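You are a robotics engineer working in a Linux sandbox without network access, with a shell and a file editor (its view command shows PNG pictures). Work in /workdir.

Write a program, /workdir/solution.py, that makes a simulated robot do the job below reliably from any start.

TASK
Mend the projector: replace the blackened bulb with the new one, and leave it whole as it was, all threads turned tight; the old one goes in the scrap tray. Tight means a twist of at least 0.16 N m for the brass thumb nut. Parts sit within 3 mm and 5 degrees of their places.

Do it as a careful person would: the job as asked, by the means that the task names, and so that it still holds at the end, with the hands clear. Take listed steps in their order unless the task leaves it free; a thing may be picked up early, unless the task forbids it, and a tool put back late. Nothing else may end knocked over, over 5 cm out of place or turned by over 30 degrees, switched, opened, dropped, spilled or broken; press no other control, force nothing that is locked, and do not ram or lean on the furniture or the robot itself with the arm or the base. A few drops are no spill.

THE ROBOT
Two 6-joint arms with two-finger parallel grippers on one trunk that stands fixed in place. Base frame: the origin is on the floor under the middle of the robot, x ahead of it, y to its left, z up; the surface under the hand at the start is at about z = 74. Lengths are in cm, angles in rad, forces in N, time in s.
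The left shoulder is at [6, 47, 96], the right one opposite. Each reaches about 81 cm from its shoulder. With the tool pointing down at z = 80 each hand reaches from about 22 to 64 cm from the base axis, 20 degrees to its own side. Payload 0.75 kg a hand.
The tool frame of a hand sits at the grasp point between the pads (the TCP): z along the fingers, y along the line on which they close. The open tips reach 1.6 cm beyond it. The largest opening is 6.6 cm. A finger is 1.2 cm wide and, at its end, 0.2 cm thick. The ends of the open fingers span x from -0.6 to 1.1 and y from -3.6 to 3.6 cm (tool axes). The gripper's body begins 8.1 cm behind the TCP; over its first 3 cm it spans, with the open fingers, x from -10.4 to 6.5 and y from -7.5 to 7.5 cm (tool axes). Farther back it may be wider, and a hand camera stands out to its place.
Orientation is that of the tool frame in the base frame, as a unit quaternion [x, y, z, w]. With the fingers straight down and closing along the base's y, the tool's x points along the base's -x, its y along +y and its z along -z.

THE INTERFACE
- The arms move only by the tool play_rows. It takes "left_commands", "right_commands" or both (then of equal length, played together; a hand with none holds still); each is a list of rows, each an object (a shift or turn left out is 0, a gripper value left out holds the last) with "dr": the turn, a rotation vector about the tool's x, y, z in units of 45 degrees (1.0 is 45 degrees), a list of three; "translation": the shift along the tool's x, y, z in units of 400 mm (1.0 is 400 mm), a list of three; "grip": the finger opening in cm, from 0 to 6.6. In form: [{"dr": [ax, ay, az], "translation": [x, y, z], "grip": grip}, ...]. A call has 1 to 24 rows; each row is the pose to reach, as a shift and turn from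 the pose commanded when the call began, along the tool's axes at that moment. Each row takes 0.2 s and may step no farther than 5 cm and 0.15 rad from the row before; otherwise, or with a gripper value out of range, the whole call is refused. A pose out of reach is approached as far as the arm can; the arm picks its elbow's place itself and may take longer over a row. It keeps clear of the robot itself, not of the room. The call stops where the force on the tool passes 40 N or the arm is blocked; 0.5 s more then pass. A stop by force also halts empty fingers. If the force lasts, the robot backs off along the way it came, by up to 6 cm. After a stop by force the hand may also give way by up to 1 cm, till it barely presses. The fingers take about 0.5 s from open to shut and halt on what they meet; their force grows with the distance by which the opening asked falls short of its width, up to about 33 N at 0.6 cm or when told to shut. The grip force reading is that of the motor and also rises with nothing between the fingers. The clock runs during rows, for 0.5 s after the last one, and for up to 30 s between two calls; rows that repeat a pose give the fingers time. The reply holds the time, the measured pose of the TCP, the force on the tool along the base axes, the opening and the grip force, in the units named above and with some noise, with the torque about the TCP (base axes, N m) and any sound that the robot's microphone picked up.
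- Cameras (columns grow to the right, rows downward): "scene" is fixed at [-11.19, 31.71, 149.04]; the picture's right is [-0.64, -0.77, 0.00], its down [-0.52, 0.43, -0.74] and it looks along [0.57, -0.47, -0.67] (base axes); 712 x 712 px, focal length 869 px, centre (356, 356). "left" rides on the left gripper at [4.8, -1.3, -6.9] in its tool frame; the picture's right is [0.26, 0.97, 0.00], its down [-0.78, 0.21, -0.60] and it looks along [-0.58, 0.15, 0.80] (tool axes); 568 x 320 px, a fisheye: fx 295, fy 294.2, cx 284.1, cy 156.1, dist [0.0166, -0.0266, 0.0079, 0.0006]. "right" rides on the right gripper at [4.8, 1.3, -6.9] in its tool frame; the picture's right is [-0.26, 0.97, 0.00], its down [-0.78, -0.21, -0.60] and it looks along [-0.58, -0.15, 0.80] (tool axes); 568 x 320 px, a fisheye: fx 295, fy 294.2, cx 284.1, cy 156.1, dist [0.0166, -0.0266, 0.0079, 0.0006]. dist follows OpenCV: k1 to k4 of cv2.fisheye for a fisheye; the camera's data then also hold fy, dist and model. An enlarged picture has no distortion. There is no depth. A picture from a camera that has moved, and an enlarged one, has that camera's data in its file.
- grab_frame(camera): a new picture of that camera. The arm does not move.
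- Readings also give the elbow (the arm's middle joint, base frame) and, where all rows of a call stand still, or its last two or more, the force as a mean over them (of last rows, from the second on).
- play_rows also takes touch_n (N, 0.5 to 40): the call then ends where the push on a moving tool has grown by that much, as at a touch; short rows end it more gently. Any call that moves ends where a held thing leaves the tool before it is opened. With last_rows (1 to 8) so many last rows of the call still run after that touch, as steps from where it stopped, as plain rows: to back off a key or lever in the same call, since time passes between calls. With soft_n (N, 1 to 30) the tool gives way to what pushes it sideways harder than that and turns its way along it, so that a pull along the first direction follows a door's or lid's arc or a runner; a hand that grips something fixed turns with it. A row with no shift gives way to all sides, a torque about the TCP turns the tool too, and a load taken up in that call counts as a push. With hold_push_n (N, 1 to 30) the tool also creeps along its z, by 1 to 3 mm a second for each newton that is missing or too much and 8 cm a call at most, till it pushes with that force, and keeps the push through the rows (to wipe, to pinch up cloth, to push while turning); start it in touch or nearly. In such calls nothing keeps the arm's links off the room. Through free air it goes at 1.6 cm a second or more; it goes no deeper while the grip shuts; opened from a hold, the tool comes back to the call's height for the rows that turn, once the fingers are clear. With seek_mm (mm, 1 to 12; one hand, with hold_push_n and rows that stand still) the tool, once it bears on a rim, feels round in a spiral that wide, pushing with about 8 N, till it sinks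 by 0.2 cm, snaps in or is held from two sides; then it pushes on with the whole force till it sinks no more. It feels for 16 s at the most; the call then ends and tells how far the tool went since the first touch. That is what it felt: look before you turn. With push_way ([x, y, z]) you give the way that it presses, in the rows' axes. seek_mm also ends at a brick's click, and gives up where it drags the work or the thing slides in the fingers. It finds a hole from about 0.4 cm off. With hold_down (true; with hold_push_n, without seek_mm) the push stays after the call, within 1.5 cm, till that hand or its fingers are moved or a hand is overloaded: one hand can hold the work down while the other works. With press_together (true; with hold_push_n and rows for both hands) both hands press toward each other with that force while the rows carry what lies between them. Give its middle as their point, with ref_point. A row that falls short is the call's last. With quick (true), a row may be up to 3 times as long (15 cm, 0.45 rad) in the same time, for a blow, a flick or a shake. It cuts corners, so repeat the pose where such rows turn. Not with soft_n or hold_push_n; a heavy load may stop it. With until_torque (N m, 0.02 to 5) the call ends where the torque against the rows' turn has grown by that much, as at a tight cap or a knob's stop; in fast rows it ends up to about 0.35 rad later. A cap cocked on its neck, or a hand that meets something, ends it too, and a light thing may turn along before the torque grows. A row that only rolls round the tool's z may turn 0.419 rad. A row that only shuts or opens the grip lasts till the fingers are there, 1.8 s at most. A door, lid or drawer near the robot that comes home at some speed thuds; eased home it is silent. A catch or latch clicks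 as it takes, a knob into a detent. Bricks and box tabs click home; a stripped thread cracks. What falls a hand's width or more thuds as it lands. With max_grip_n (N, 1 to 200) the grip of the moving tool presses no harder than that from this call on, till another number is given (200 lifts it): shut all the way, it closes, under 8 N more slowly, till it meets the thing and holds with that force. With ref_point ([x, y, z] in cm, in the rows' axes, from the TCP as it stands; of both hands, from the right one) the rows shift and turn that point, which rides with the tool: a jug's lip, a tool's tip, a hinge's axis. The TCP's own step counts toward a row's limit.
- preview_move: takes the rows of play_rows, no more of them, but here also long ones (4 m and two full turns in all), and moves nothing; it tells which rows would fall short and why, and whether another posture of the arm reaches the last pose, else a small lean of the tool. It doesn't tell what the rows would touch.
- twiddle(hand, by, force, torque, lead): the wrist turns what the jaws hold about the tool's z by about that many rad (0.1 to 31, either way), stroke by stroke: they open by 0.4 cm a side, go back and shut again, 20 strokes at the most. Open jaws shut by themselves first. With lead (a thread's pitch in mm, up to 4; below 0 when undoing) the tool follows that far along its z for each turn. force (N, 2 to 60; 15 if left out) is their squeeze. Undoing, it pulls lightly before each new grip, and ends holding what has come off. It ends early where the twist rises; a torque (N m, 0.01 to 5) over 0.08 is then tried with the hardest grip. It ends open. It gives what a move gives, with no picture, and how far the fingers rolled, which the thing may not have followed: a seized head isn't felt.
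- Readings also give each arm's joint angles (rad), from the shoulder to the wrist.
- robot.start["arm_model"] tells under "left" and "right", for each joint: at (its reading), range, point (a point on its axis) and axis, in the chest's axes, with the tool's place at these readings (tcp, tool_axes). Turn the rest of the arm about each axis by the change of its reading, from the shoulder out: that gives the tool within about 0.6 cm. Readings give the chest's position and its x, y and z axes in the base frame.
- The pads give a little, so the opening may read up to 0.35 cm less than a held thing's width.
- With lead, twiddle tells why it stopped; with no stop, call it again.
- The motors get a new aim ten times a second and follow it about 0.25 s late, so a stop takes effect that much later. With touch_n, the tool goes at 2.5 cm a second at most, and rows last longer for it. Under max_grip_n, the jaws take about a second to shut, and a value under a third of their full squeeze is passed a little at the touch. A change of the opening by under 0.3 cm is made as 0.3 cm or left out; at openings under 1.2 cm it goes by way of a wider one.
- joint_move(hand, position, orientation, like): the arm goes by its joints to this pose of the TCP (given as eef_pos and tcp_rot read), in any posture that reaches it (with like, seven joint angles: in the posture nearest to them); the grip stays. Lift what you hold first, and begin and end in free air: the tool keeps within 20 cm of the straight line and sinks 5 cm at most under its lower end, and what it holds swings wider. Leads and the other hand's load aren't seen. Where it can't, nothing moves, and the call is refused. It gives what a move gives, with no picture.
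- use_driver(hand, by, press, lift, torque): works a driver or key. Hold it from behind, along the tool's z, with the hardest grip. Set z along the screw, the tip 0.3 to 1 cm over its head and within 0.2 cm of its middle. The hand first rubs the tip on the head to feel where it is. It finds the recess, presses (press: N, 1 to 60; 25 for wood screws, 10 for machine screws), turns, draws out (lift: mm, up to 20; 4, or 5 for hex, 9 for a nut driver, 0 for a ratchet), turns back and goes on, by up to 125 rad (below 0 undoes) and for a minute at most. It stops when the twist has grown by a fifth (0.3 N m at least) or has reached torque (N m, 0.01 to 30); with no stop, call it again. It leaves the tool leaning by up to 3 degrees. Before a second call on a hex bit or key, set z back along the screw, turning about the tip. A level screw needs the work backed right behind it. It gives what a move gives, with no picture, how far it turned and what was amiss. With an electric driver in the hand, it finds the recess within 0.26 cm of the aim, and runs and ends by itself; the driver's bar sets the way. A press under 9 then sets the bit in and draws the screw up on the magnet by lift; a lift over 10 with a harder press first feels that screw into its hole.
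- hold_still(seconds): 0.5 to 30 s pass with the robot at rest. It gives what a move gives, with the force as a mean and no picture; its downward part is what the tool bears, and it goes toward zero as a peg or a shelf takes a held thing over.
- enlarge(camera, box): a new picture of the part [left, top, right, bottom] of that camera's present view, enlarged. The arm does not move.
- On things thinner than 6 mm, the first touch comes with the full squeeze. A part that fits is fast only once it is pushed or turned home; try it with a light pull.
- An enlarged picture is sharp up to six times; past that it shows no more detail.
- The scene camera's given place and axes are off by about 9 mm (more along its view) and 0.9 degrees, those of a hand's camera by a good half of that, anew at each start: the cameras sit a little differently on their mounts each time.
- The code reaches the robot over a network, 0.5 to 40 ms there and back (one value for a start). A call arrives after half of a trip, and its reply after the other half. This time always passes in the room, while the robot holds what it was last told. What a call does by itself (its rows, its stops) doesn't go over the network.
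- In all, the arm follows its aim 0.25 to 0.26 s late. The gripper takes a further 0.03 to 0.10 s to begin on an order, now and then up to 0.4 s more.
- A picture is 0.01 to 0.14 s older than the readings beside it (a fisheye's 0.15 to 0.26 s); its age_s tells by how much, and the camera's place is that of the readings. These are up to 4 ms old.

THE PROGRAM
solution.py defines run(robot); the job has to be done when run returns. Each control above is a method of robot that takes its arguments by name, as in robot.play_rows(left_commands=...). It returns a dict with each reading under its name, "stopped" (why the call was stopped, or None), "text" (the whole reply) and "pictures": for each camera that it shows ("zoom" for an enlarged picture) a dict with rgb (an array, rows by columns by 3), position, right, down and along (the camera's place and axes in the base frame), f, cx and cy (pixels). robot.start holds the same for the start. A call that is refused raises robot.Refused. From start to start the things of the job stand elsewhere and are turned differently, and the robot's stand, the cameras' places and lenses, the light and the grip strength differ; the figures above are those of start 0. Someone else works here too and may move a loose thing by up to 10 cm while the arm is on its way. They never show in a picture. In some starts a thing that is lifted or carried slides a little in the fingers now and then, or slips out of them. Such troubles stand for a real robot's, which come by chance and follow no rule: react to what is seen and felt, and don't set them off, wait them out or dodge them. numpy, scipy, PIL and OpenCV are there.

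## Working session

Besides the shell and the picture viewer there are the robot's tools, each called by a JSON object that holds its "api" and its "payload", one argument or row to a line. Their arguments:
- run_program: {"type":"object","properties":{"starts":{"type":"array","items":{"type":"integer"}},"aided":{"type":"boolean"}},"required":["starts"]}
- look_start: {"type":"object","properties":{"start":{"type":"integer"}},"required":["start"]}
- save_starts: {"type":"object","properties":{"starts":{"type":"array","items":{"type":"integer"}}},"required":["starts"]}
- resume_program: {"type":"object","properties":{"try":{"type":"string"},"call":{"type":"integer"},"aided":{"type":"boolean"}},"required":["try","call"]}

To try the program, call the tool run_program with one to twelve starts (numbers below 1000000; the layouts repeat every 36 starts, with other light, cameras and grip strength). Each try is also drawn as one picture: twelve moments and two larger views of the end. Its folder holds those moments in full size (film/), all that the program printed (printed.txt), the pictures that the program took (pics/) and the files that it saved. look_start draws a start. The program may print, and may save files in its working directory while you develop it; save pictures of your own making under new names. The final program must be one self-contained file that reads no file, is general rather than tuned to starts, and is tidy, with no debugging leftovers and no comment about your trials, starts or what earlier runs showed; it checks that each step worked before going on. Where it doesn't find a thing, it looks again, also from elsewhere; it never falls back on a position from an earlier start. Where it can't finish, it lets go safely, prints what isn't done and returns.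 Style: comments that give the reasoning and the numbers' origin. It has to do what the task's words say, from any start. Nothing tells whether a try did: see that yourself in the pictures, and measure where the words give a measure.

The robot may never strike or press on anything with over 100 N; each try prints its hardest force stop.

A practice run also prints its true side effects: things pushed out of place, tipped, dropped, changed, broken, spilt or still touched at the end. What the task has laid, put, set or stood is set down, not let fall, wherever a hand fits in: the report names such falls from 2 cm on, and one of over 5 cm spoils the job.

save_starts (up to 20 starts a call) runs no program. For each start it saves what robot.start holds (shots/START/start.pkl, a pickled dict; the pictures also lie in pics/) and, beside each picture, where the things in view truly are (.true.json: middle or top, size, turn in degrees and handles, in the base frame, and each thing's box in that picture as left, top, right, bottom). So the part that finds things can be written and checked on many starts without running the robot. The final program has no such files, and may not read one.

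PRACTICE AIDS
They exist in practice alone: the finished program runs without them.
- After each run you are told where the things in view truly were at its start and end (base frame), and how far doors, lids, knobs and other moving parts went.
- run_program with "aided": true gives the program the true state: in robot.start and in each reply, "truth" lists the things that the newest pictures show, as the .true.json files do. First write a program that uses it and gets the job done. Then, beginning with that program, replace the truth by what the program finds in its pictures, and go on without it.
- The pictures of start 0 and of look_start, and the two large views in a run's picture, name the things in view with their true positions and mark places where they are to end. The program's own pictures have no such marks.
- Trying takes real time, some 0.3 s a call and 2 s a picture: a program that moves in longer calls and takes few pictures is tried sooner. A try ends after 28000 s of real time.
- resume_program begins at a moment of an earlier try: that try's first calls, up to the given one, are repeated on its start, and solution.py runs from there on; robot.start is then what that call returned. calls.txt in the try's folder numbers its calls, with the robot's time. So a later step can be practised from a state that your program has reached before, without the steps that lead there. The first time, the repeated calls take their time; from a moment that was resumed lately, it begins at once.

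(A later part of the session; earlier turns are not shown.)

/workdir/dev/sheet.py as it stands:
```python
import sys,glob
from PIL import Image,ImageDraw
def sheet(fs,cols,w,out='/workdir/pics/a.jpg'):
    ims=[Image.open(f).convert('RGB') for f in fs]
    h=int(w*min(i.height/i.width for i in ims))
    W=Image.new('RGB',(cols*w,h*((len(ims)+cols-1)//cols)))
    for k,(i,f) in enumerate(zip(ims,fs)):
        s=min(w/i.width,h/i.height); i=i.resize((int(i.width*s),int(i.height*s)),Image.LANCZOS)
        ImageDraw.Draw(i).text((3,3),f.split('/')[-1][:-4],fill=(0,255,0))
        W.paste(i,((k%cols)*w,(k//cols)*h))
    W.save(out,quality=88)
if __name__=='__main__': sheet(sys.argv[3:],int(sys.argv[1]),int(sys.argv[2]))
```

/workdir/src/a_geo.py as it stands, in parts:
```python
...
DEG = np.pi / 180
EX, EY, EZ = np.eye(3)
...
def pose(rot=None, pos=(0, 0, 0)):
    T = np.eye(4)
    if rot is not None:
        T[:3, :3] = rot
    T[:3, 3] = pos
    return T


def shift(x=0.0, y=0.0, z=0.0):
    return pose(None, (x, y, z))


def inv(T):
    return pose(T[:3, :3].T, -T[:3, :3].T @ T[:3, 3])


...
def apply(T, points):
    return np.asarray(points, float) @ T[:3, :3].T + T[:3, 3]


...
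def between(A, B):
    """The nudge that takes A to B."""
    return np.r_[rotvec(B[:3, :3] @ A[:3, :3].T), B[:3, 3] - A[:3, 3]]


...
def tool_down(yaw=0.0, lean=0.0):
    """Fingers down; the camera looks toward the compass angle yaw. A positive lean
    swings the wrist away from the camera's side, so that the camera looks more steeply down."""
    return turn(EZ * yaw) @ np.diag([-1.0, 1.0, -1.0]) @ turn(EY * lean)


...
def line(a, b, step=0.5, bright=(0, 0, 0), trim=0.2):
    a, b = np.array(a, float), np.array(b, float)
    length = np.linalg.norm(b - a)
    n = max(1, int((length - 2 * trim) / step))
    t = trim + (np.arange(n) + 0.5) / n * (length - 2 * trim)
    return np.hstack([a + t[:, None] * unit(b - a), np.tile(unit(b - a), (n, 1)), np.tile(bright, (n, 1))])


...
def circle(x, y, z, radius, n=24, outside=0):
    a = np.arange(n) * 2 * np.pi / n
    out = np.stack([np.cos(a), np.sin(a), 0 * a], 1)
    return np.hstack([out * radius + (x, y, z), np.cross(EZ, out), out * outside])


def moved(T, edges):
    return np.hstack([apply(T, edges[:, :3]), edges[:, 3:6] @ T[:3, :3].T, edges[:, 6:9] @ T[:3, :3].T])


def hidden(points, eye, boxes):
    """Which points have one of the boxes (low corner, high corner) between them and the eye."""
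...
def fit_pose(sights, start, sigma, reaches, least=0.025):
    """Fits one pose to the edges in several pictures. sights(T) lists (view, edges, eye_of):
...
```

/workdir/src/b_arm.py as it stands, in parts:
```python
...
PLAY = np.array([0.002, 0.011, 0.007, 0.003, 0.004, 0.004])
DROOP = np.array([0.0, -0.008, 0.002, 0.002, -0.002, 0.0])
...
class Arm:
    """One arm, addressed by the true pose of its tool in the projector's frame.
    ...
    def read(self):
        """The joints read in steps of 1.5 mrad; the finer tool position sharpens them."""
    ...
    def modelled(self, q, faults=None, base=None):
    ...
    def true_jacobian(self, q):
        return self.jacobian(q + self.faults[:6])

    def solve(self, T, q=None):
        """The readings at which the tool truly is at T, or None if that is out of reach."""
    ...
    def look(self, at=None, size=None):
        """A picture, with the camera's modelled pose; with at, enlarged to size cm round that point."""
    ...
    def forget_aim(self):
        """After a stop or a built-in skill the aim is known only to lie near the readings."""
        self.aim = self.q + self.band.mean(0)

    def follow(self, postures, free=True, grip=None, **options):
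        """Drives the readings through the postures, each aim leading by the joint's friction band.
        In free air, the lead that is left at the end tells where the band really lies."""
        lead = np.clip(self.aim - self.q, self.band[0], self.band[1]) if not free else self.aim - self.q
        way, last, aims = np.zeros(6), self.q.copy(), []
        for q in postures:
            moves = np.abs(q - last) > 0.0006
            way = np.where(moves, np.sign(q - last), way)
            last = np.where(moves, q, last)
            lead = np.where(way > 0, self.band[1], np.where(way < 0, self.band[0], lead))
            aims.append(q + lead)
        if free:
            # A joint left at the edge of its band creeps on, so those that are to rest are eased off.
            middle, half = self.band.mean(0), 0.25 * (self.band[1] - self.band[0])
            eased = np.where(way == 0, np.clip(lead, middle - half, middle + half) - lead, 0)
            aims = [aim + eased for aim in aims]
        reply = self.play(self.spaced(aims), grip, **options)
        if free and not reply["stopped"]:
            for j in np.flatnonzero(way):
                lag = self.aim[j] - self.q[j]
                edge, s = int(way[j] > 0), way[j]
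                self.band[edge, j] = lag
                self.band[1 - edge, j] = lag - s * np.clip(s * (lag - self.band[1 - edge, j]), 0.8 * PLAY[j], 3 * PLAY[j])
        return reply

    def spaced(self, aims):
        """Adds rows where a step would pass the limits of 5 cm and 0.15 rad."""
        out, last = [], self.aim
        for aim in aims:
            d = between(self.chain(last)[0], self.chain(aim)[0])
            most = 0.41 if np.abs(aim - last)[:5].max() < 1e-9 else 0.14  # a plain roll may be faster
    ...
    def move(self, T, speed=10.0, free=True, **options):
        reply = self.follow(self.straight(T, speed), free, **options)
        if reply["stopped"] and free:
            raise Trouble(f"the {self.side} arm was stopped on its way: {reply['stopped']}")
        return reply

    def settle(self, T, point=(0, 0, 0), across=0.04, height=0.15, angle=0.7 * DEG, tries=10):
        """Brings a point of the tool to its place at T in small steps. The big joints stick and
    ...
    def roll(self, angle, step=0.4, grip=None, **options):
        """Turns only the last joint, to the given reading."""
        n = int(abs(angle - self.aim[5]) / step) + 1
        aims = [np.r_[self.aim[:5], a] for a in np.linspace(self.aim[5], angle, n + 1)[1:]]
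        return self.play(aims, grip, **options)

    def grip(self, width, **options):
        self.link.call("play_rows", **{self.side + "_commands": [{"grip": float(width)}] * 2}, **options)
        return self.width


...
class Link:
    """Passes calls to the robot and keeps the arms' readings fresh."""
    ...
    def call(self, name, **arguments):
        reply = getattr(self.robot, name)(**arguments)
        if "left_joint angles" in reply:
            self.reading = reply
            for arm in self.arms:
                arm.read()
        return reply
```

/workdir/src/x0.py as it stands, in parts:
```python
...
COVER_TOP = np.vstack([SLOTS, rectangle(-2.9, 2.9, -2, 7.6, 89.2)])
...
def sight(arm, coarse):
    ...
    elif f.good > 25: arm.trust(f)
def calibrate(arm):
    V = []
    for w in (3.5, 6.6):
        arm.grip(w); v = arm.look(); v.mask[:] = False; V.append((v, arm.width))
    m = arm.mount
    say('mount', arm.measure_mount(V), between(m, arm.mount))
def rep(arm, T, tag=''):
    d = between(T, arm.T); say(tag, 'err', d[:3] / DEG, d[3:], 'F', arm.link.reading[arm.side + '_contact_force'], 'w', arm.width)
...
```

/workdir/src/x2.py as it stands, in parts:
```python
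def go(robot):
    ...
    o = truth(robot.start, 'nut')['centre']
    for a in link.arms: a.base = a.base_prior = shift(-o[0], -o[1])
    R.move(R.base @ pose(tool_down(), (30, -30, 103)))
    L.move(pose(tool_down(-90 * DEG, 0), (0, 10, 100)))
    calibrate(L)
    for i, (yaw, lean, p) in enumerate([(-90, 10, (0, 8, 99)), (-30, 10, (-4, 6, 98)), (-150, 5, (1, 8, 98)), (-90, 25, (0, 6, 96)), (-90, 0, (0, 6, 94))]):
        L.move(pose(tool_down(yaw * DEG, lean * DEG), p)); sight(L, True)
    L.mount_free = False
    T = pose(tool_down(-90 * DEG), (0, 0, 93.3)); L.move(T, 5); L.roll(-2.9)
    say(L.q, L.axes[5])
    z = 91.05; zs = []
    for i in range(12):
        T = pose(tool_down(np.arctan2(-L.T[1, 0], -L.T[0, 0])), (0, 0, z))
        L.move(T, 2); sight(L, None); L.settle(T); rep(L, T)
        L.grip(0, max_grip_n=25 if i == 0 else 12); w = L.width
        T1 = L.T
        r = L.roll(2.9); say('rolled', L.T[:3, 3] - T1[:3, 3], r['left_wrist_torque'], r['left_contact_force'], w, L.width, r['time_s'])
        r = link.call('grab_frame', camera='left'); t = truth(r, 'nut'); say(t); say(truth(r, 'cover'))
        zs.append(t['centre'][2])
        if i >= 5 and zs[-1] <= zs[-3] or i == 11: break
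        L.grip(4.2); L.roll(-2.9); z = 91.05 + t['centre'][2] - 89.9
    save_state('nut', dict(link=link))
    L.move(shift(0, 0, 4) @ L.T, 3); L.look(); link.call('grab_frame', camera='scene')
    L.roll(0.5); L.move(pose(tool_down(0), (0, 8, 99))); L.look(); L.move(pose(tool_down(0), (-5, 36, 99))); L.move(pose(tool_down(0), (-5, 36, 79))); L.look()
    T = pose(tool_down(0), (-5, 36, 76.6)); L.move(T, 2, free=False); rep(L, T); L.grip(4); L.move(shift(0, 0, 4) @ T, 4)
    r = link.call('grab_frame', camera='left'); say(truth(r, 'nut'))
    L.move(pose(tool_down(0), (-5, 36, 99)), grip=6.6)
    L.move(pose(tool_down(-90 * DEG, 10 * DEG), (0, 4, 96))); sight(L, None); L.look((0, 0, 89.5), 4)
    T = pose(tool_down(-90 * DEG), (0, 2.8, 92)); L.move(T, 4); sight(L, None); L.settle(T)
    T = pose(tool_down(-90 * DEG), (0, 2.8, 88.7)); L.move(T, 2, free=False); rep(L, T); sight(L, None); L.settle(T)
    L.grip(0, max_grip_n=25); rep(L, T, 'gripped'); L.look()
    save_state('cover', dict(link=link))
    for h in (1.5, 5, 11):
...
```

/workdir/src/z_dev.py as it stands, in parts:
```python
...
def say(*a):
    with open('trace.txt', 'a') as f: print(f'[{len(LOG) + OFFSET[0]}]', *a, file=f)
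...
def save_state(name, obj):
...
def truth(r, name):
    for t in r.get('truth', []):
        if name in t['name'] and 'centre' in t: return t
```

View /workdir/runs/009_start0/film.png

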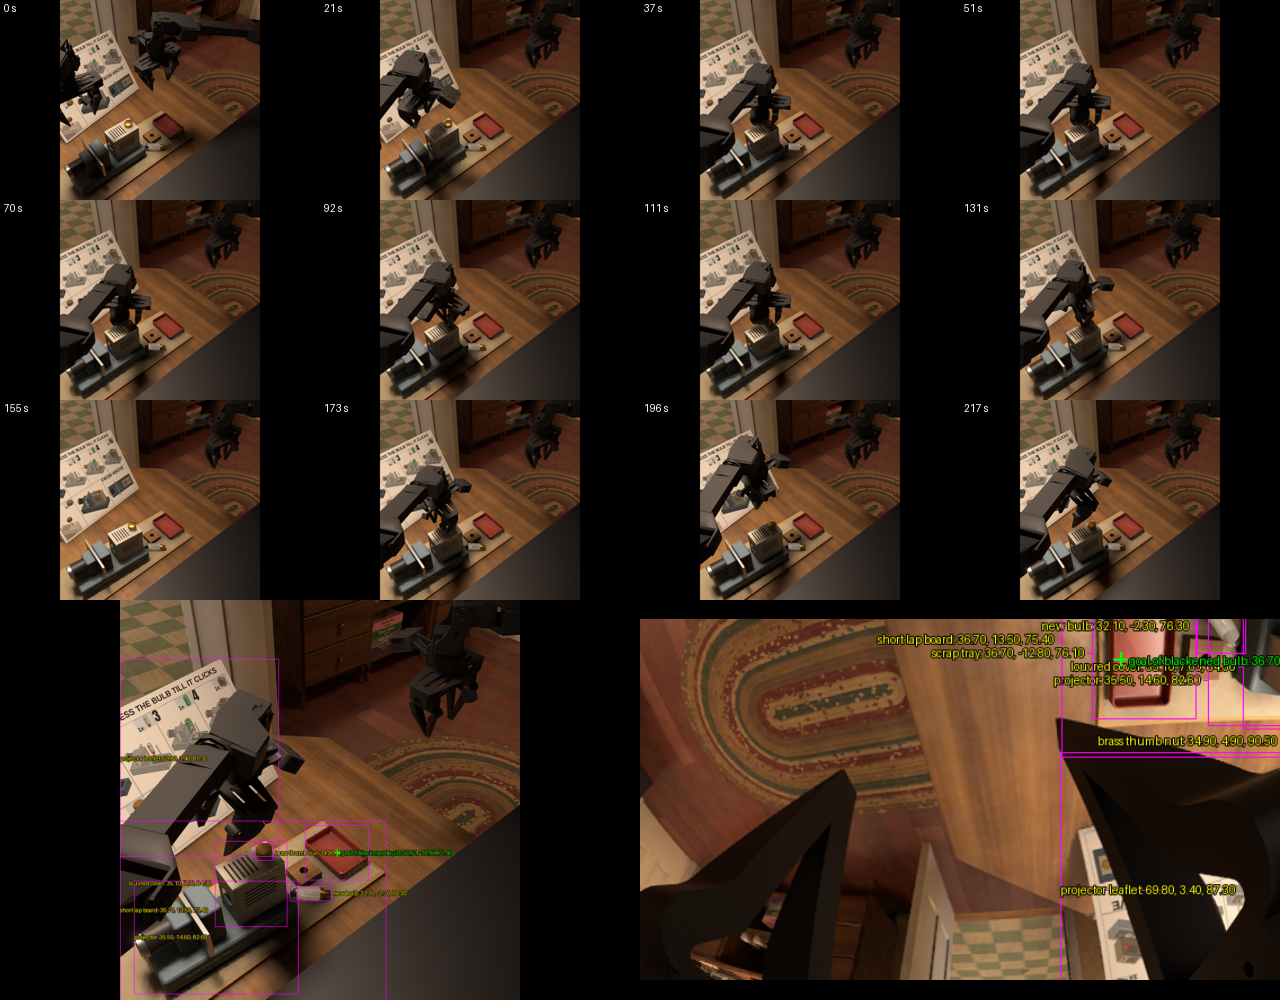

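```bash
cd /workdir; cat > dev/lg.py <<'E'
import pickle,sys,numpy as np
np.set_printoptions(precision=3,suppress=True,linewidth=200)
L=pickle.load(open(f'runs/{sys.argv[1]}/log.pkl','rb'))
a,b=int(sys.argv[2]),int(sys.argv[3]); side=sys.argv[4] if len(sys.argv)>4 else 'left'
for i,(n,kw,d) in enumerate(L,1):
    if a<=i<=b and 'time_s' in d and n!='grab_frame':
        e=d['est'][side]
        print(i,n[:5],len(kw.get(side+'_commands',[])),d['time_s'],d[side+'_eef_pos'],'q',e['q'],'aim-q',np.round((e['aim']-e['q'])*1000).astype(int),'F',d[side+'_contact_force'],'w',d[side+'_gripper_width'],d[side+'_finger_force'])
E
python3 dev/lg.py 009_start0 62 108;  python3 dev/lg.py 009_start0 136 156; python3 - <<'E'
import pickle
L=pickle.load(open('/workdir/runs/009_start0/log.pkl','rb'))
for i in (74,83,92,152): print(L[i-1][2]['text'][:900],'\n')
E
```

```text
62 play_ 2 85.5 [37.33, 5.57, 91.39] q [ 0.935  0.653  1.08  -0.03   1.44  -2.899] aim-q [ -3 -18  -2   8   7   3] F [1.7, -1.7, -1.5] w 4.22 0.1
63 play_ 2 86.4 [37.15, 5.53, 91.39] q [ 0.941  0.653  1.081 -0.037  1.443 -2.897] aim-q [ -3 -18  -1   8  -5  -1] F [1.4, -0.8, -1.4] w 4.22 0.1
64 play_ 2 88.5 [37.19, 5.49, 91.51] q [ 0.941  0.653  1.077 -0.037  1.445 -2.897] aim-q [  0 -18   3   7  -2   0] F [0.2, -1.7, -0.4] w 2.52 9.7
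65 play_ 15 92.1 [37.14, 5.45, 91.6] q [ 0.941  0.651  1.077 -0.035  1.445  2.89 ] aim-q [    0   -16     2     5    -2 -5787] F [2.0, -0.8, 1.0] w 2.52 9.0
67 play_ 2 93.2 [37.14, 5.45, 91.6] q [ 0.941  0.651  1.077 -0.034  1.445  2.897] aim-q [  0 -16   2   4  -2   3] F [-1.0, 1.3, -2.1] w 4.22 0.1
68 play_ 15 96.7 [37.21, 5.44, 91.57] q [ 0.941  0.651  1.077 -0.036  1.442 -2.892] aim-q [   0  -17    2    6    1 5792] F [0.8, -0.9, -1.2] w 4.22 0.0
69 play_ 1 97.6 [37.1, 5.41, 91.56] q [ 0.939  0.652  1.077 -0.028  1.445 -2.899] aim-q [  2 -17   2  -2  -2  -1] F [-3.8, 4.6, -1.1] w 4.22 0.1
71 play_ 2 98.5 [37.18, 5.44, 91.61] q [ 0.939  0.651  1.077 -0.032  1.443 -2.892] aim-q [-4  0 -4  9  6 -6] F [2.6, -3.5, 1.0] w 4.22 0.1
72 play_ 2 99.5 [37.13, 5.62, 91.28] q [ 0.939  0.651  1.089 -0.034  1.438 -2.892] aim-q [-2 -6 -2  4  3  2] F [1.7, -3.0, 1.1] w 4.22 0.1
73 play_ 2 101.6 [37.01, 5.65, 91.12] q [ 0.941  0.651  1.094 -0.037  1.436 -2.892] aim-q [-5 -7  1  4  5 -2] F [3.5, -4.1, 0.5] w 2.48 9.7
74 play_ 15 105.1 [36.89, 5.66, 91.21] q [ 0.942  0.652  1.089 -0.035  1.445  2.889] aim-q [   -6    -8     5     3    -5 -5783] F [-0.5, 0.7, 5.1] w 2.48 9.7
76 play_ 2 106.2 [37.18, 5.82, 91.22] q [ 0.936  0.651  1.09  -0.035  1.443  2.899] aim-q [ 0 -7  4  3 -2  1] F [3.5, -4.3, 1.7] w 4.18 0.0
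77 play_ 15 109.8 [37.22, 5.8, 91.22] q [ 0.937  0.651  1.091 -0.037  1.44  -2.888] aim-q [   0   -7    4    5    1 5788] F [2.5, -2.1, 1.5] w 4.18 0.2
78 play_ 1 110.5 [37.12, 5.8, 91.4] q [ 0.938  0.651  1.084 -0.037  1.451 -2.887] aim-q [ -2  -7  10   5 -10 -13] F [-2.2, 3.6, -2.1] w 4.18 0.2
80 play_ 2 111.4 [37.08, 5.41, 91.57] q [ 0.938  0.651  1.077 -0.024  1.445 -2.887] aim-q [ 0 -8  2 -1  6  2] F [2.1, -2.3, -0.9] w 4.18 0.0
81 play_ 2 112.5 [37.13, 5.44, 91.57] q [ 0.939  0.651  1.077 -0.028  1.445 -2.896] aim-q [-1 -8 -7 12  1  2] F [-0.1, -0.5, -1.7] w 4.18 0.1
82 play_ 2 114.6 [37.17, 5.32, 91.81] q [ 0.939  0.652  1.068 -0.028  1.449 -2.896] aim-q [-2 -8 -1  3  3 -2] F [0.4, -0.7, 0.0] w 2.52 9.6
83 play_ 15 118.2 [36.49, 4.69, 91.82] q [ 0.955  0.653  1.066 -0.022  1.446  2.892] aim-q [  -17    -9     1    -2     7 -5791] F [0.4, -5.1, -0.7] w 2.31 9.6
85 play_ 2 119.3 [37.21, 5.23, 91.83] q [ 0.939  0.653  1.067 -0.026  1.446  2.901] aim-q [-1 -9  1  1  7 -1] F [2.1, -3.5, -0.6] w 4.22 0.2
86 play_ 15 122.8 [37.13, 5.36, 91.9] q [ 0.94   0.652  1.065 -0.03   1.456 -2.89 ] aim-q [  -3   -9    2    6   -4 5790] F [-1.2, 1.6, -1.3] w 4.22 0.0
87 play_ 1 123.7 [37.16, 5.43, 91.9] q [ 0.938  0.652  1.065 -0.028  1.458 -2.894] aim-q [ 0 -9  2  3 -5 -6] F [0.1, -0.2, 0.7] w 4.22 0.1
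89 play_ 2 124.6 [37.17, 5.39, 91.82] q [ 0.938  0.654  1.065 -0.025  1.456 -2.894] aim-q [-3 -1  9  4  3  0] F [-0.4, 0.2, 1.6] w 4.22 0.1
90 play_ 2 125.5 [37.21, 5.34, 91.82] q [ 0.938  0.654  1.065 -0.026  1.452 -2.894] aim-q [-2  3  4  4  2  4] F [-1.3, 1.3, 1.6] w 4.22 0.1
91 play_ 2 127.7 [36.74, 4.98, 91.53] q [ 0.948  0.661  1.061 -0.023  1.455 -2.889] aim-q [-12  -3   7   1  -3  -2] F [-4.1, 2.3, 0.4] w 2.36 9.9
92 play_ 15 130.3 [38.23, 6.18, 91.51] q [ 0.916  0.661  1.063 -0.035  1.457 -0.831] aim-q [   20    -2     6    13    -5 -2060] F [2.2, -2.6, 0.5] w 0.0 25.9
94 play_ 2 131.5 [39.02, 6.7, 91.53] q [ 0.899  0.66   1.064 -0.038  1.451 -0.833] aim-q [16 -9 -2  8  9  5] F [0.8, 1.4, -0.5] w 4.18 0.2
95 play_ 6 133.2 [38.25, 5.71, 91.59] q [ 0.919  0.66   1.061 -0.03   1.439 -2.869] aim-q [  -5   -9    1    0   21 2040] F [5.4, -8.6, 0.1] w 4.25 0.6
96 play_ 5 134.7 [38.14, 5.73, 91.58] q [ 0.92   0.658  1.065 -0.03   1.44  -2.84 ] aim-q [ -6  -7  -3   0  20 -60] F [9.6, -9.0, -1.3] w 4.22 0.0
98 play_ 2 135.7 [36.23, 4.88, 91.63] q [ 0.96   0.658  1.063 -0.03   1.464 -2.857] aim-q [-20 -25  -1   4   1  12] F [0.2, 1.5, -1.9] w 4.2 0.1
99 play_ 2 136.6 [37.2, 5.33, 91.85] q [ 0.939  0.659  1.055 -0.029  1.464 -2.85 ] aim-q [ 19 -18  -5   7  15  -4] F [1.3, -0.2, -0.6] w 4.2 0.1
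100 play_ 2 137.5 [37.27, 5.22, 91.63] q [ 0.939  0.663  1.054 -0.029  1.456 -2.847] aim-q [ -3 -22 -10   2  10   4] F [-0.9, 0.9, 1.0] w 4.2 0.0
101 play_ 2 141.0 [37.01, 4.55, 91.6] q [ 0.95   0.671  1.042 -0.026  1.451 -2.836] aim-q [-13  -5   7  -1  11  -4] F [0.4, -3.3, 1.7] w 0.0 8.2
102 play_ 15 144.6 [37.53, 5.27, 91.33] q [ 0.935  0.672  1.049 -0.03   1.456  2.887] aim-q [    2    -6     0     3     6 -5727] F [0.3, -2.0, 0.4] w 0.0 7.8
104 play_ 9 146.9 [37.46, 5.37, 95.15] q [ 0.935  0.662  0.939 -0.03   1.588  2.887] aim-q [   1    4  110    4 -126   13] F [1.1, -0.6, -2.1] w 0.0 8.5
107 play_ 6 148.7 [37.48, 5.31, 95.57] q [ 0.935  0.655  0.937 -0.029  1.587  0.497] aim-q [  -2  -24   -4    3    5 2396] F [4.7, -5.8, 0.5] w 0.0 8.0
108 play_ 8 150.9 [36.96, 13.67, 99.0] q [ 0.836  0.366  1.302 -0.031  1.507  0.896] aim-q [  97  265 -369    4   86 -396] F [4.7, -5.5, 0.9] w 0.0 8.8
136 play_ 2 187.7 [37.22, 8.33, 90.84] q [ 0.902  0.549  1.281 -0.027  1.314 -0.62 ] aim-q [ -3 178  34 -10 -66  61] F [2.2, -2.5, 5.9] w 6.6 0.1
137 play_ 2 190.4 [37.21, 8.42, 90.87] q [ 0.902  0.548  1.281 -0.03   1.318 -0.616] aim-q [ -2 163  30  -1 -62  47] F [-0.2, -0.2, 0.3] w 0.0 19.6
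139 play_ 1 191.1 [37.33, 8.46, 90.79] q [ 0.903  0.565  1.254 -0.036  1.348 -0.593] aim-q [ -2 146  57   5 -92  25] F [-4.8, 6.0, 6.9] w 0.0 19.3
141 play_ 8 193.3 [37.37, 8.43, 93.76] q [ 0.903  0.548  1.183 -0.037  1.442 -0.599] aim-q [  -2  201   98   -2 -149   56] F [0.1, -1.2, -3.1] w 0.0 19.2
143 play_ 13 196.4 [37.58, 8.05, 99.8] q [ 0.903  0.552  0.975 -0.034  1.647 -0.6  ] aim-q [  -2  137  234    2 -254   45] F [0.3, -0.2, -2.0] w 0.0 19.1
146 play_ 21 201.2 [43.13, 36.29, 100.55] q [ 0.255  0.149  1.567  0.051  1.496 -1.264] aim-q [ 647  526 -532  -84   86  708] F [5.7, -1.6, 0.8] w 0.0 19.1
147 play_ 12 204.2 [39.92, 35.47, 86.32] q [ 0.331  0.219  1.983 -0.007  0.975 -1.23 ] aim-q [ -29    0 -301  -25  437   76] F [1.3, 0.8, 1.5] w 0.0 19.1
148 play_ 10 206.7 [40.88, 35.71, 83.71] q [ 0.323  0.3    1.967 -0.023  0.922 -1.199] aim-q [ 32  64  86 -91 -29 112] F [-4.2, 1.1, 1.2] w 0.0 19.3
149 play_ 2 208.0 [40.96, 35.7, 83.66] q [ 0.323  0.302  1.965 -0.024  0.92  -1.199] aim-q [   7  143   56 -113  -81  143] F [-3.0, 0.6, 1.1] w 6.6 0.0
150 play_ 10 210.6 [41.56, 36.15, 87.78] q [ 0.311  0.225  1.915 -0.031  1.033 -1.197] aim-q [  20  220  106 -106 -194  141] F [0.3, 0.0, -3.6] w 6.6 0.0
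152 play_ 8 212.7 [42.74, 37.31, 99.34] q [ 0.278  0.112  1.655 -0.039  1.409 -1.196] aim-q [  52  223  321  -98 -447  137] F [0.4, -0.2, -2.3] w 6.6 0.0
153 play_ 16 216.5 [36.56, 11.94, 98.76] q [ 0.98   0.546  1.066 -0.303  1.759 -0.506] aim-q [-654 -355  678  175 -414 -562] F [-3.0, 6.1, -2.4] w 6.6 0.0
time_s: 105.1
left_eef_pos: [36.89, 5.66, 91.21]
left_tcp_rot: [0.825, -0.564, -0.015, -0.024]
left_contact_force: [-0.5, 0.7, 5.1]
left_wrist_torque: [-0.15, -0.05, -0.03]
left_gripper_width: 2.48
left_finger_force: 9.7
left_joint angles: [0.942, 0.651, 0.0, 1.089, -0.035, 1.445, 2.889]
left_elbow: [19.5, 28.5, 116.3]
right_eef_pos: [29.84, -29.96, 103.19]
right_tcp_rot: [0.0, 1.0, 0.005, 0.004]
right_contact_force: [3.4, 3.1, 2.8]
right_wrist_torque: [-0.11, 0.14, -0.01]
right_gripper_width: 6.6
right_finger_force: 0.1
right_joint angles: [0.618, -0.22, 0.0, 1.906, 0.003, 1.445, 0.616]
right_elbow: [5.4, -47.39, 126.6]
left joints allow a turn about the tool's z of: [5.934, 0.0]
chest position: [-0.01, 0.01, 96.0]
chest axes: [[1.0, 0.0, 0.0001], [0.0, 1.0, 0.0], [-0.0001, 0.0, 1.0]] 

time_s: 118.2
left_eef_pos: [36.49, 4.69, 91.82]
left_tcp_rot: [0.824, -0.567, -0.007, -0.014]
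left_contact_force: [0.4, -5.1, -0.7]
left_wrist_torque: [0.12, 0.04, -0.03]
left_gripper_width: 2.31
left_finger_force: 9.6
left_joint angles: [0.955, 0.653, 0.0, 1.066, -0.023, 1.445, 2.892]
left_elbow: [19.29, 28.3, 116.19]
right_eef_pos: [29.84, -29.97, 103.19]
right_tcp_rot: [0.0, 1.0, 0.005, 0.004]
right_contact_force: [4.0, 3.3, 1.3]
right_wrist_torque: [-0.08, 0.14, -0.02]
right_gripper_width: 6.6
right_finger_force: 0.0
right_joint angles: [0.618, -0.22, 0.0, 1.906, 0.003, 1.445, 0.616]
right_elbow: [5.4, -47.39, 126.6]
left joints allow a turn about the tool's z of: [5.934, 0.0]
chest position: [0.01, -0.0, 96.0]
chest axes: [[1.0, 0.0, -0.0001], [0.0, 1.0, 0.0002], [0.0001, -0.0002, 1.0]] 

time_s: 130.3
left_eef_pos: [38.23, 6.18, 91.51]
left_tcp_rot: [0.767, 0.641, 0.018, -0.018]
left_contact_force: [2.2, -2.6, 0.5]
left_wrist_torque: [0.15, 0.01, -0.05]
left_gripper_width: 0.0
left_finger_force: 25.9
left_joint angles: [0.916, 0.661, 0.0, 1.063, -0.035, 1.457, -0.831]
left_elbow: [20.1, 28.69, 115.99]
right_eef_pos: [29.92, -29.91, 103.18]
right_tcp_rot: [0.0, 1.0, 0.006, 0.006]
right_contact_force: [3.1, 1.8, 2.1]
right_wrist_torque: [-0.08, 0.14, 0.04]
right_gripper_width: 6.6
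right_finger_force: 0.0
right_joint angles: [0.618, -0.22, 0.0, 1.906, 0.003, 1.44, 0.616]
right_elbow: [5.4, -47.39, 126.6]
left joints allow a turn about the tool's z of: [2.094, -3.84]
chest position: [-0.0, 0.01, 96.0]
chest axes: [[1.0, 0.0, 0.0], [0.0, 1.0, 0.0], [0.0, 0.0, 1.0]]
stopped in row 6 (left hand): the held thing left the tool; the commanded pose is now the measured one 

time_s: 212.7
left_eef_pos: [42.74, 37.31, 99.34]
left_tcp_rot: [0.674, 0.738, 0.009, -0.024]
left_contact_force: [0.4, -0.2, -2.3]
left_wrist_torque: [-0.11, -0.1, 0.0]
left_gripper_width: 6.6
left_finger_force: 0.0
left_joint angles: [0.278, 0.113, 0.0, 1.655, -0.04, 1.408, -1.196]
left_elbow: [14.89, 44.38, 125.1]
right_eef_pos: [29.87, -29.92, 103.19]
right_tcp_rot: [0.0, 1.0, 0.006, 0.004]
right_contact_force: [-0.9, 0.0, -0.8]
right_wrist_torque: [0.05, -0.14, -0.03]
right_gripper_width: 6.6
right_finger_force: 0.1
right_joint angles: [0.618, -0.22, 0.0, 1.906, 0.005, 1.442, 0.616]
right_elbow: [5.4, -47.39, 126.6]
left joints allow a turn about the tool's z of: [1.745, -4.189]
chest position: [-0.0, 0.01, 96.0]
chest axes: [[1.0, 0.0, 0.0], [0.0, 1.0, 0.0], [0.0, 0.0, 1.0]]
stops so far: 5, the hardest at 56 N 
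```

```bash
cd /workdir/src; cat > x3.py <<'E'
def go(robot):
    link = Link(robot); L, R = Arm(link, 'left'), Arm(link, 'right'); link.arms = [L, R]
    o = truth(robot.start, 'nut')['centre']
    for a in link.arms: a.base = a.base_prior = shift(-o[0], -o[1])
    R.move(R.base @ pose(tool_down(), (30, -30, 103)))
    L.move(pose(tool_down(-90 * DEG, 0), (0, 10, 100)))
    calibrate(L)
    for i, (yaw, lean, p) in enumerate([(-90, 10, (0, 8, 99)), (-30, 10, (-4, 6, 98)), (-150, 5, (1, 8, 98)), (-90, 25, (0, 6, 96)), (-90, 0, (0, 6, 94))]):
        L.move(pose(tool_down(yaw * DEG, lean * DEG), p)); sight(L, True)
    L.mount_free = False
    L.move(pose(tool_down(-90 * DEG), (0, 0, 93.3)), 5)
    for z, xs in ((91.05, (0, .3, .6, .9, 1.2, -.2, -.4, -.6, -.8, -1.0, 1.5)),):
      for x in xs:
        T = pose(tool_down(-90 * DEG), (0, -x, z))
        L.move(T, 2); sight(L, None); sight(L, None); L.settle(T); sight(L, None)
        p0 = apply(inv(L.T), (0, 0, 90))
        L.grip(0, max_grip_n=8); sight(L, None)
        r = link.call('grab_frame', camera='left')
        say('x', x, 'nut in tool', p0, apply(inv(L.T), (0, 0, 90)), 'w', L.width, link.reading['left_finger_force'], truth(r, 'nut')['centre'])
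        L.grip(4.2)
E
cat a_geo.py b_arm.py z_dev.py x0.py x3.py > ../solution.py
```

```text
(no output)
```

{"api": "run_program", "payload": {
  "starts": [0],
  "aided": true
}}

```text
start 0: the program ran to its end; ended at 137 s after 166 calls; force stops 0; side effects: none; picture: runs/010_start0/film.png
truly, at the start (base frame, cm): louvred cover middle [36.7, 7.9, 84.3], turned -90.0 degrees; new bulb middle [32.1, -2.3, 76.3], turned -43.0 degrees; brass thumb nut middle [36.7, 5.1, 89.9], turned -90.0 degrees; scrap tray top [36.7, -12.8, 75.4], turned -90.0 degrees; projector middle [36.7, 14.9, 82.6], turned -90.0 degrees; scrap tray middle [36.7, -12.8, 76.1], turned -90.0 degrees; short lap board middle [36.7, 13.5, 75.4], turned -90.0 degrees; projector leaflet middle [69.8, 3.4, 87.3], turned -78.0 degrees
truly, at the end (base frame, cm): louvred cover middle [36.7, 7.9, 84.3], turned -90.0 degrees; new bulb middle [32.1, -2.3, 76.3], turned -43.0 degrees; brass thumb nut middle [36.7, 5.1, 89.9], turned -90.0 degrees; scrap tray top [36.7, -12.8, 75.4], turned -90.0 degrees; projector middle [36.7, 14.9, 82.6], turned -90.0 degrees; short lap board middle [36.7, 13.5, 75.4], turned -90.0 degrees; scrap tray middle [36.7, -12.8, 76.1], turned -90.0 degrees; projector leaflet middle [69.8, 3.4, 87.3], turned -78.0 degrees
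```

```bash
cd /workdir; grep -v sight runs/010_start0/trace.txt | cut -c1-200; grep sight runs/010_start0/trace.txt | tail -30
```

```text
[6] mount True [-0.   -0.   -0.   -0.55  0.27  0.15]
[34] x 0 nut in tool [-0.05 -0.    1.15] [0.02 0.03 0.94] w 2.55 9.0 [36.7, 5.1, 89.9]
[51] x 0.3 nut in tool [0.29 0.02 0.88] [0.34 0.02 0.89] w 2.57 6.0 [36.7, 5.1, 89.9]
[63] x 0.6 nut in tool [0.62 0.04 0.97] [0.64 0.04 1.  ] w 2.57 5.7 [36.7, 5.1, 89.9]
[78] x 0.9 nut in tool [0.89 0.03 1.11] [0.9  0.04 1.12] w 2.57 6.2 [36.7, 5.1, 89.9]
[96] x 1.2 nut in tool [1.19 0.04 0.94] [1.2  0.04 1.21] w 2.47 8.6 [36.7, 5.1, 89.9]
[106] x -0.2 nut in tool [-0.24 -0.04  1.1 ] [-0.33  0.01  0.84] w 2.47 8.6 [36.7, 5.1, 89.9]
[120] x -0.4 nut in tool [-0.47 -0.09  1.  ] [-0.46  0.01  1.06] w 2.45 8.8 [36.7, 5.1, 89.9]
[131] x -0.6 nut in tool [-0.72  0.06  1.  ] [-0.71  0.02  0.97] w 2.31 5.9 [36.7, 5.1, 89.9]
[139] x -0.8 nut in tool [-0.82  0.04  0.96] [-0.91  0.02  0.97] w 2.19 7.8 [36.7, 5.1, 89.9]
[147] x -1.0 nut in tool [-0.99  0.02  1.03] [-0.98  0.02  1.06] w 2.14 7.6 [36.7, 5.1, 89.9]
[165] x 1.5 nut in tool [1.51 0.05 1.04] [1.51 0.03 1.05] w 2.3 7.3 [36.7, 5.1, 89.9]
[75] sight 18 23 [-0.07 -0.01  0.03] [ 0.01 -0.   -0.01]
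[77] sight 16 20 [-0.    0.01 -0.02] [ 0.01 -0.01 -0.04]
[81] sight 17 22 [ 0.02 -0.   -0.01] [ 0.04  0.1  -0.09]
[82] sight 17 23 [ 0.02 -0.    0.02] [ 0.04  0.07 -0.1 ]
[93] sight 20 20 [-0.05 -0.    0.04] [0.02 0.   0.03]
[95] sight 13 16 [-0.    0.01  0.02] [ 0.01 -0.   -0.03]
[99] sight 48 51 [-0.08 -0.02 -0.02] [-0.   -0.07 -0.01]
[100] sight 47 49 [-0.06 -0.04  0.04] [ 0.01  0.03 -0.  ]
[103] sight 44 53 [0.01 0.02 0.  ] [ 0.02  0.04 -0.03]
[105] sight 51 56 [ 0.01 -0.01  0.04] [-0.01  0.01 -0.  ]
[109] sight 39 55 [-0.07 -0.02 -0.08] [ 0.02 -0.11 -0.06]
[110] sight 51 58 [-0.    0.02  0.01] [-0.13  0.03 -0.03]
[117] sight 46 61 [-0.04  0.02  0.1 ] [ 0.06  0.05 -0.02]
[119] sight 53 59 [ 0.01 -0.01  0.01] [0.05 0.01 0.09]
[123] sight 26 72 [ 0.02 -0.03  0.04] [0.05 0.02 0.04]
[124] sight 67 69 [-0.06 -0.03 -0.01] [-0.02 -0.1   0.01]
[128] sight 60 68 [ 0.01 -0.01  0.02] [-0.04  0.09 -0.05]
[130] sight 58 63 [ 0.03 -0.01 -0.01] [-0.01  0.    0.  ]
[134] sight 61 69 [ 0.02 -0.03  0.02] [ 0.02 -0.1  -0.02]
[135] sight 63 70 [ 0.02 -0.01  0.01] [-0.01  0.04  0.  ]
[136] sight 64 70 [ 0.02 -0.    0.01] [-0.01  0.03  0.  ]
[138] sight 67 71 [ 0.02 -0.    0.06] [ 0.02  0.05 -0.01]
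[142] sight 72 75 [-0.09 -0.01 -0.01] [-0.03 -0.03  0.02]
[143] sight 73 75 [-0.1   0.01  0.03] [0.01 0.01 0.01]
[144] sight 72 75 [-0.11  0.01 -0.01] [ 0.01  0.01 -0.01]
[146] sight 65 71 [ 0.02 -0.01  0.02] [ 0.02  0.01 -0.  ]
[150] sight 9 16 [-0.03  0.01  0.08] [-0.    0.03  0.04]
[151] sight 12 16 [-0.03  0.01  0.06] [0.   0.01 0.04]
[162] sight 13 16 [-0.   -0.   -0.01] [ 0.01 -0.03  0.04]
[164] sight 9 14 [-0.  0. -0.] [ 0.   -0.02  0.04]
```

```bash
cd /workdir; ls runs/010_start0/pics | grep png | tr '\n' ' '; ls runs/009_start0/pics | grep png | tr '\n' ' '
```

```text
000_left.png 000_right.png 000_scene.png 005_left.png 007_left.png 009_left.png 012_left.png 015_left.png 017_left.png 020_left.png 023_left.png 024_left.png 037_left.png 040_left.png 041_left.png 044_left.png 045_left.png 056_left.png 059_left.png 060_left.png 063_left.png 064_left.png 070_left.png 072_left.png 073_left.png 076_left.png 077_left.png 086_left.png 089_left.png 090_left.png 093_left.png 094_left.png 107_left.png 109_left.png 110_left.png 114_left.png 115_left.png 118_left.png 120_left.png 121_left.png 125_left.png 126_left.png 134_left.png 136_left.png 137_left.png 140_left.png 141_left.png 146_left.png 148_left.png 149_left.png 153_left.png 154_left.png 155_left.png 157_left.png 158_left.png 161_left.png 162_left.png 163_left.png 166_left.png 167_left.png 170_left.png 171_left.png 184_left.png 186_left.png 187_left.png 000_left.png 000_right.png 000_scene.png 005_left.png 007_left.png 009_left.png 012_left.png 015_left.png 017_left.png 020_left.png 025_left.png 032_left.png 037_left.png 050_left.png 055_left.png 068_left.png 073_left.png 080_left.png 085_left.png 091_left.png 095_left.png 102_left.png 106_left.png 112_left.png 117_left.png 124_left.png 126_left.png 127_scene.png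 130_left.png 134_left.png 139_left.png 142_left.png 143_zoom.png 146_left.png 150_left.png 163_left.png 165_left.png 168_left.png 170_left.png 171_scene.png 178_left.png 181_left.png 182_scene.png 
```

```bash
cd /workdir; P=runs/009_start0/pics; Q=runs/010_start0/pics; python3 dev/sheet.py 3 568 $P/020_left.png $P/025_left.png $P/032_left.png $P/085_left.png $P/095_left.png $P/102_left.png $Q/041_left.png $Q/045_left.png $Q/023_left.png
```

```text
(no output)
```

View /workdir/pics/a.jpg

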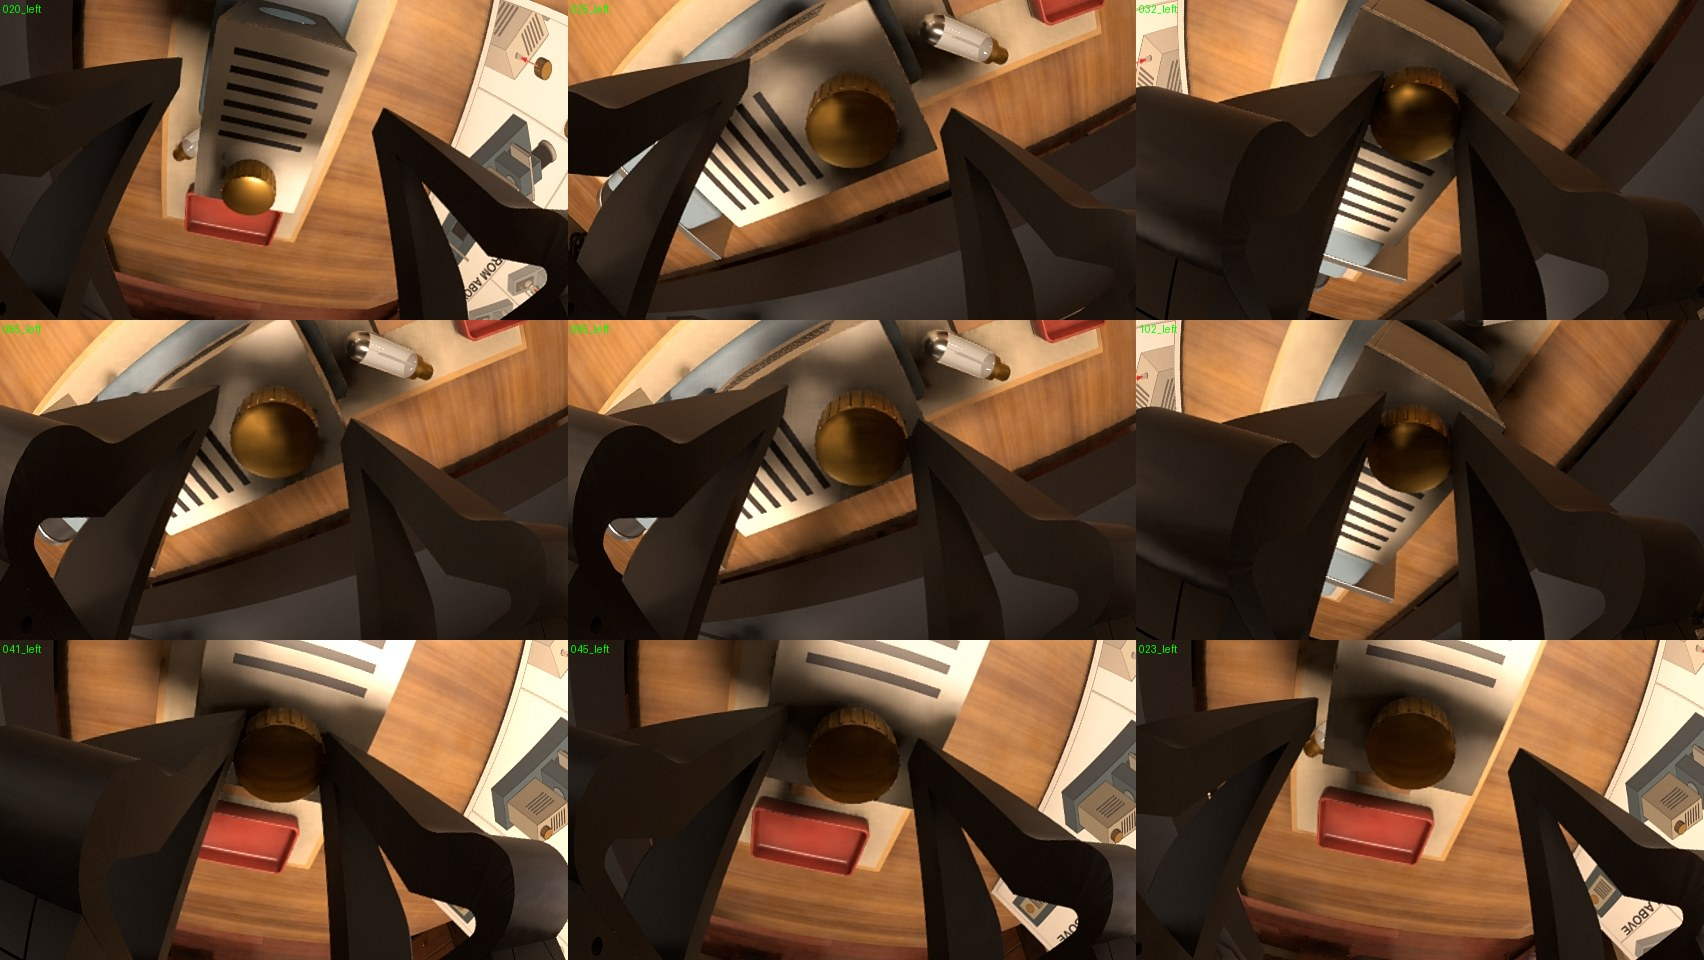

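```bash
cd /workdir/src; python3 - <<'E'
s=open('a_geo.py').read()
s=s.replace('''def moved(T, edges):''','''def outline(radius, z0, z1, eye, n=28, rim=True):
    """The edges of an upright cylinder on the z axis that show from an eye above its foot."""
    top, foot = circle(0, 0, z1, radius, n), circle(0, 0, z0, radius, n)
    faces = ((eye - top[:, :3])[:, :2] * top[:, :2]).sum(1) > 0
    parts = [top if rim else top[~faces], foot[faces]]
    reach = np.hypot(*eye[:2])
    if reach > 1.05 * radius:
        for s in (-1, 1):
            a = np.arctan2(eye[1], eye[0]) + s * np.arccos(radius / reach)
            x, y = radius * np.cos(a), radius * np.sin(a)
            parts.append(line((x, y, z0), (x, y, z1), 0.4, trim=0.1))
    return np.vstack(parts)


def moved(T, edges):''')
open('a_geo.py','w').write(s)
s=open('b_arm.py').read()
s=s.replace('''        """After a stop or a built-in skill the aim is known only to lie near the readings."""
        self.aim = self.q + self.band.mean(0)
''','''        """After a stop the robot takes its measured pose as the new aim."""
        self.aim = self.q.copy()
''')
s=s.replace('''0.8 * PLAY[j], 3 * PLAY[j])
        return reply
''','''0.8 * PLAY[j], 3 * PLAY[j])
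            # A band far off its usual place means that the aim is not where it is thought to be.
            off = self.band.mean(0) - DROOP
            off -= np.clip(off, -0.012, 0.012)
            self.band -= off
            self.aim -= off
        return reply
''')
s=s.replace('''    def grip(self, width, **options):''','''    def spin(self, angle, point, rise=0.0, step=0.135, **options):
        """Turns the last joint to the given reading while the wrist keeps a point of the tool
        on its vertical; the hand rises by rise cm meanwhile."""
        q = self.q.copy()
        place = apply(self.modelled(q), point)
        n = int(abs(angle - q[5]) / step) + 1
        postures = []
        for i, a in enumerate(np.linspace(q[5], angle, n + 1)[1:]):
            q = np.r_[q[:5], a]
            used = [1, 3, 4] if rise else [3, 4]
            for _ in range(2):
                T = self.modelled(q)
                J = self.true_jacobian(q)
                J = J[3:] + np.cross(J[:3].T, T[:3, :3] @ point).T
                e = place + EZ * rise * (i + 1) / n - apply(T, point)
                q[used] += np.linalg.solve(J[:len(used), used], e[:len(used)])
            postures.append(q)
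        return self.follow(postures, free=False, **options)

    def grip(self, width, **options):''')
open('b_arm.py','w').write(s)
s=open('x0.py').read()
s=s.replace('''def calibrate(arm):''','''def sight_nut(arm, z, cover=True):
    view = arm.look()
    def sights(T):
        E = outline(1.3, z, z + 1.5, T[:3, 3], rim=False)
        C = COVER_TOP[~hidden(COVER_TOP[:, :3], T[:3, 3], [([-1.3, -1.3, 89.3], [1.3, 1.3, z + 1.5])])]
        return [(view, np.vstack([E, E, C]), lambda X: X)]
    f = fit_pose(sights, view.T, (0.005, .3), (6, 4, 3, 2, 1.5))
    d = between(view.T @ inv(arm.mount), f.T @ inv(arm.mount))
    say('sight_nut', f.good, f.shown, d[:3] / DEG, d[3:])
    arm.fix = (arm.q.copy(), between(arm.modelled(arm.q), f.T @ inv(arm.mount)))
def calibrate(arm):''')
open('x0.py','w').write(s)
s=open('x2.py').read()
a=s.index("    T = pose(tool_down(-90 * DEG), (0, 0, 93.3))"); b=s.index("    save_state('nut'")
s=s[:a]+'''    T = pose(tool_down(-90 * DEG), (0, 0, 93.3)); L.move(T, 5); L.roll(-2.9)
    z = 89.2; zs = []; PAD = np.array([0.4, 0, 1.5])
    for i in range(12):
        T = pose(tool_down(np.arctan2(-L.T[1, 0], -L.T[0, 0])), (0, 0, z + 0.5)) @ shift(*-PAD)
        L.move(T, 2); sight_nut(L, z); L.settle(T, PAD, across=0.06, tries=5); rep(L, T)
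        L.grip(0, max_grip_n=25 if i == 0 else 12); w = L.width
        q1 = L.q.copy()
        r = L.spin(2.9, PAD); say('rolled', (L.q - q1) * 1000, r['left_wrist_torque'], r['left_contact_force'], w, L.width, r['time_s'])
        r = link.call('grab_frame', camera='left'); t = truth(r, 'nut'); say(t['centre'], t['yaw'], t['tilt'], truth(r, 'cover')['centre'], truth(r, 'cover')['yaw'])
        zs.append(t['centre'][2])
        if i >= 5 and zs[-1] <= zs[-3] or i == 11: break
        L.grip(4.2); L.roll(-2.9); z = t['centre'][2] - 0.72
'''+s[b:]
s=s.replace("T = pose(tool_down(0), (-5, 36, 76.6))","T = pose(tool_down(0), (-5, 36, 77.05))")
open('x2.py','w').write(s)
E
cat a_geo.py b_arm.py z_dev.py x0.py x2.py > ../solution.py
```

```text
(no output)
```

{"api": "run_program", "payload": {
  "starts": [0],
  "aided": true
}}

```text
start 0: the program ran to its end; ended at 313 s after 183 calls; force stops 0; side effects: none; picture: runs/011_start0/film.png
truly, at the start (base frame, cm): louvred cover middle [36.7, 7.9, 84.3], turned -90.0 degrees; new bulb middle [32.1, -2.3, 76.3], turned -43.0 degrees; brass thumb nut middle [36.7, 5.1, 89.9], turned -90.0 degrees; scrap tray top [36.7, -12.8, 75.4], turned -90.0 degrees; projector middle [36.7, 14.9, 82.6], turned -90.0 degrees; scrap tray middle [36.7, -12.8, 76.1], turned -90.0 degrees; short lap board middle [36.7, 13.5, 75.4], turned -90.0 degrees; projector leaflet middle [69.8, 3.4, 87.3], turned -78.0 degrees
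truly, at the end (base frame, cm): green heat glass middle [36.7, 9.4, 84.3], turned -90.0 degrees; louvred cover middle [42.2, 35.5, 79.9], turned -90.0 degrees; new bulb middle [32.1, -2.3, 76.3], turned -43.0 degrees; brass thumb nut middle [31.4, 40.8, 75.7], turned -165.0 degrees; blackened bulb middle [36.7, 9.4, 84.1], turned -90.0 degrees; scrap tray top [36.7, -12.9, 75.4], turned -90.0 degrees; projector middle [36.7, 14.8, 82.6], turned -90.0 degrees; short lap board middle [36.7, 13.4, 75.4], turned -90.0 degrees; scrap tray middle [36.7, -12.9, 76.1], turned -90.0 degrees; projector leaflet middle [69.8, 3.4, 87.3], turned -78.0 degrees
```

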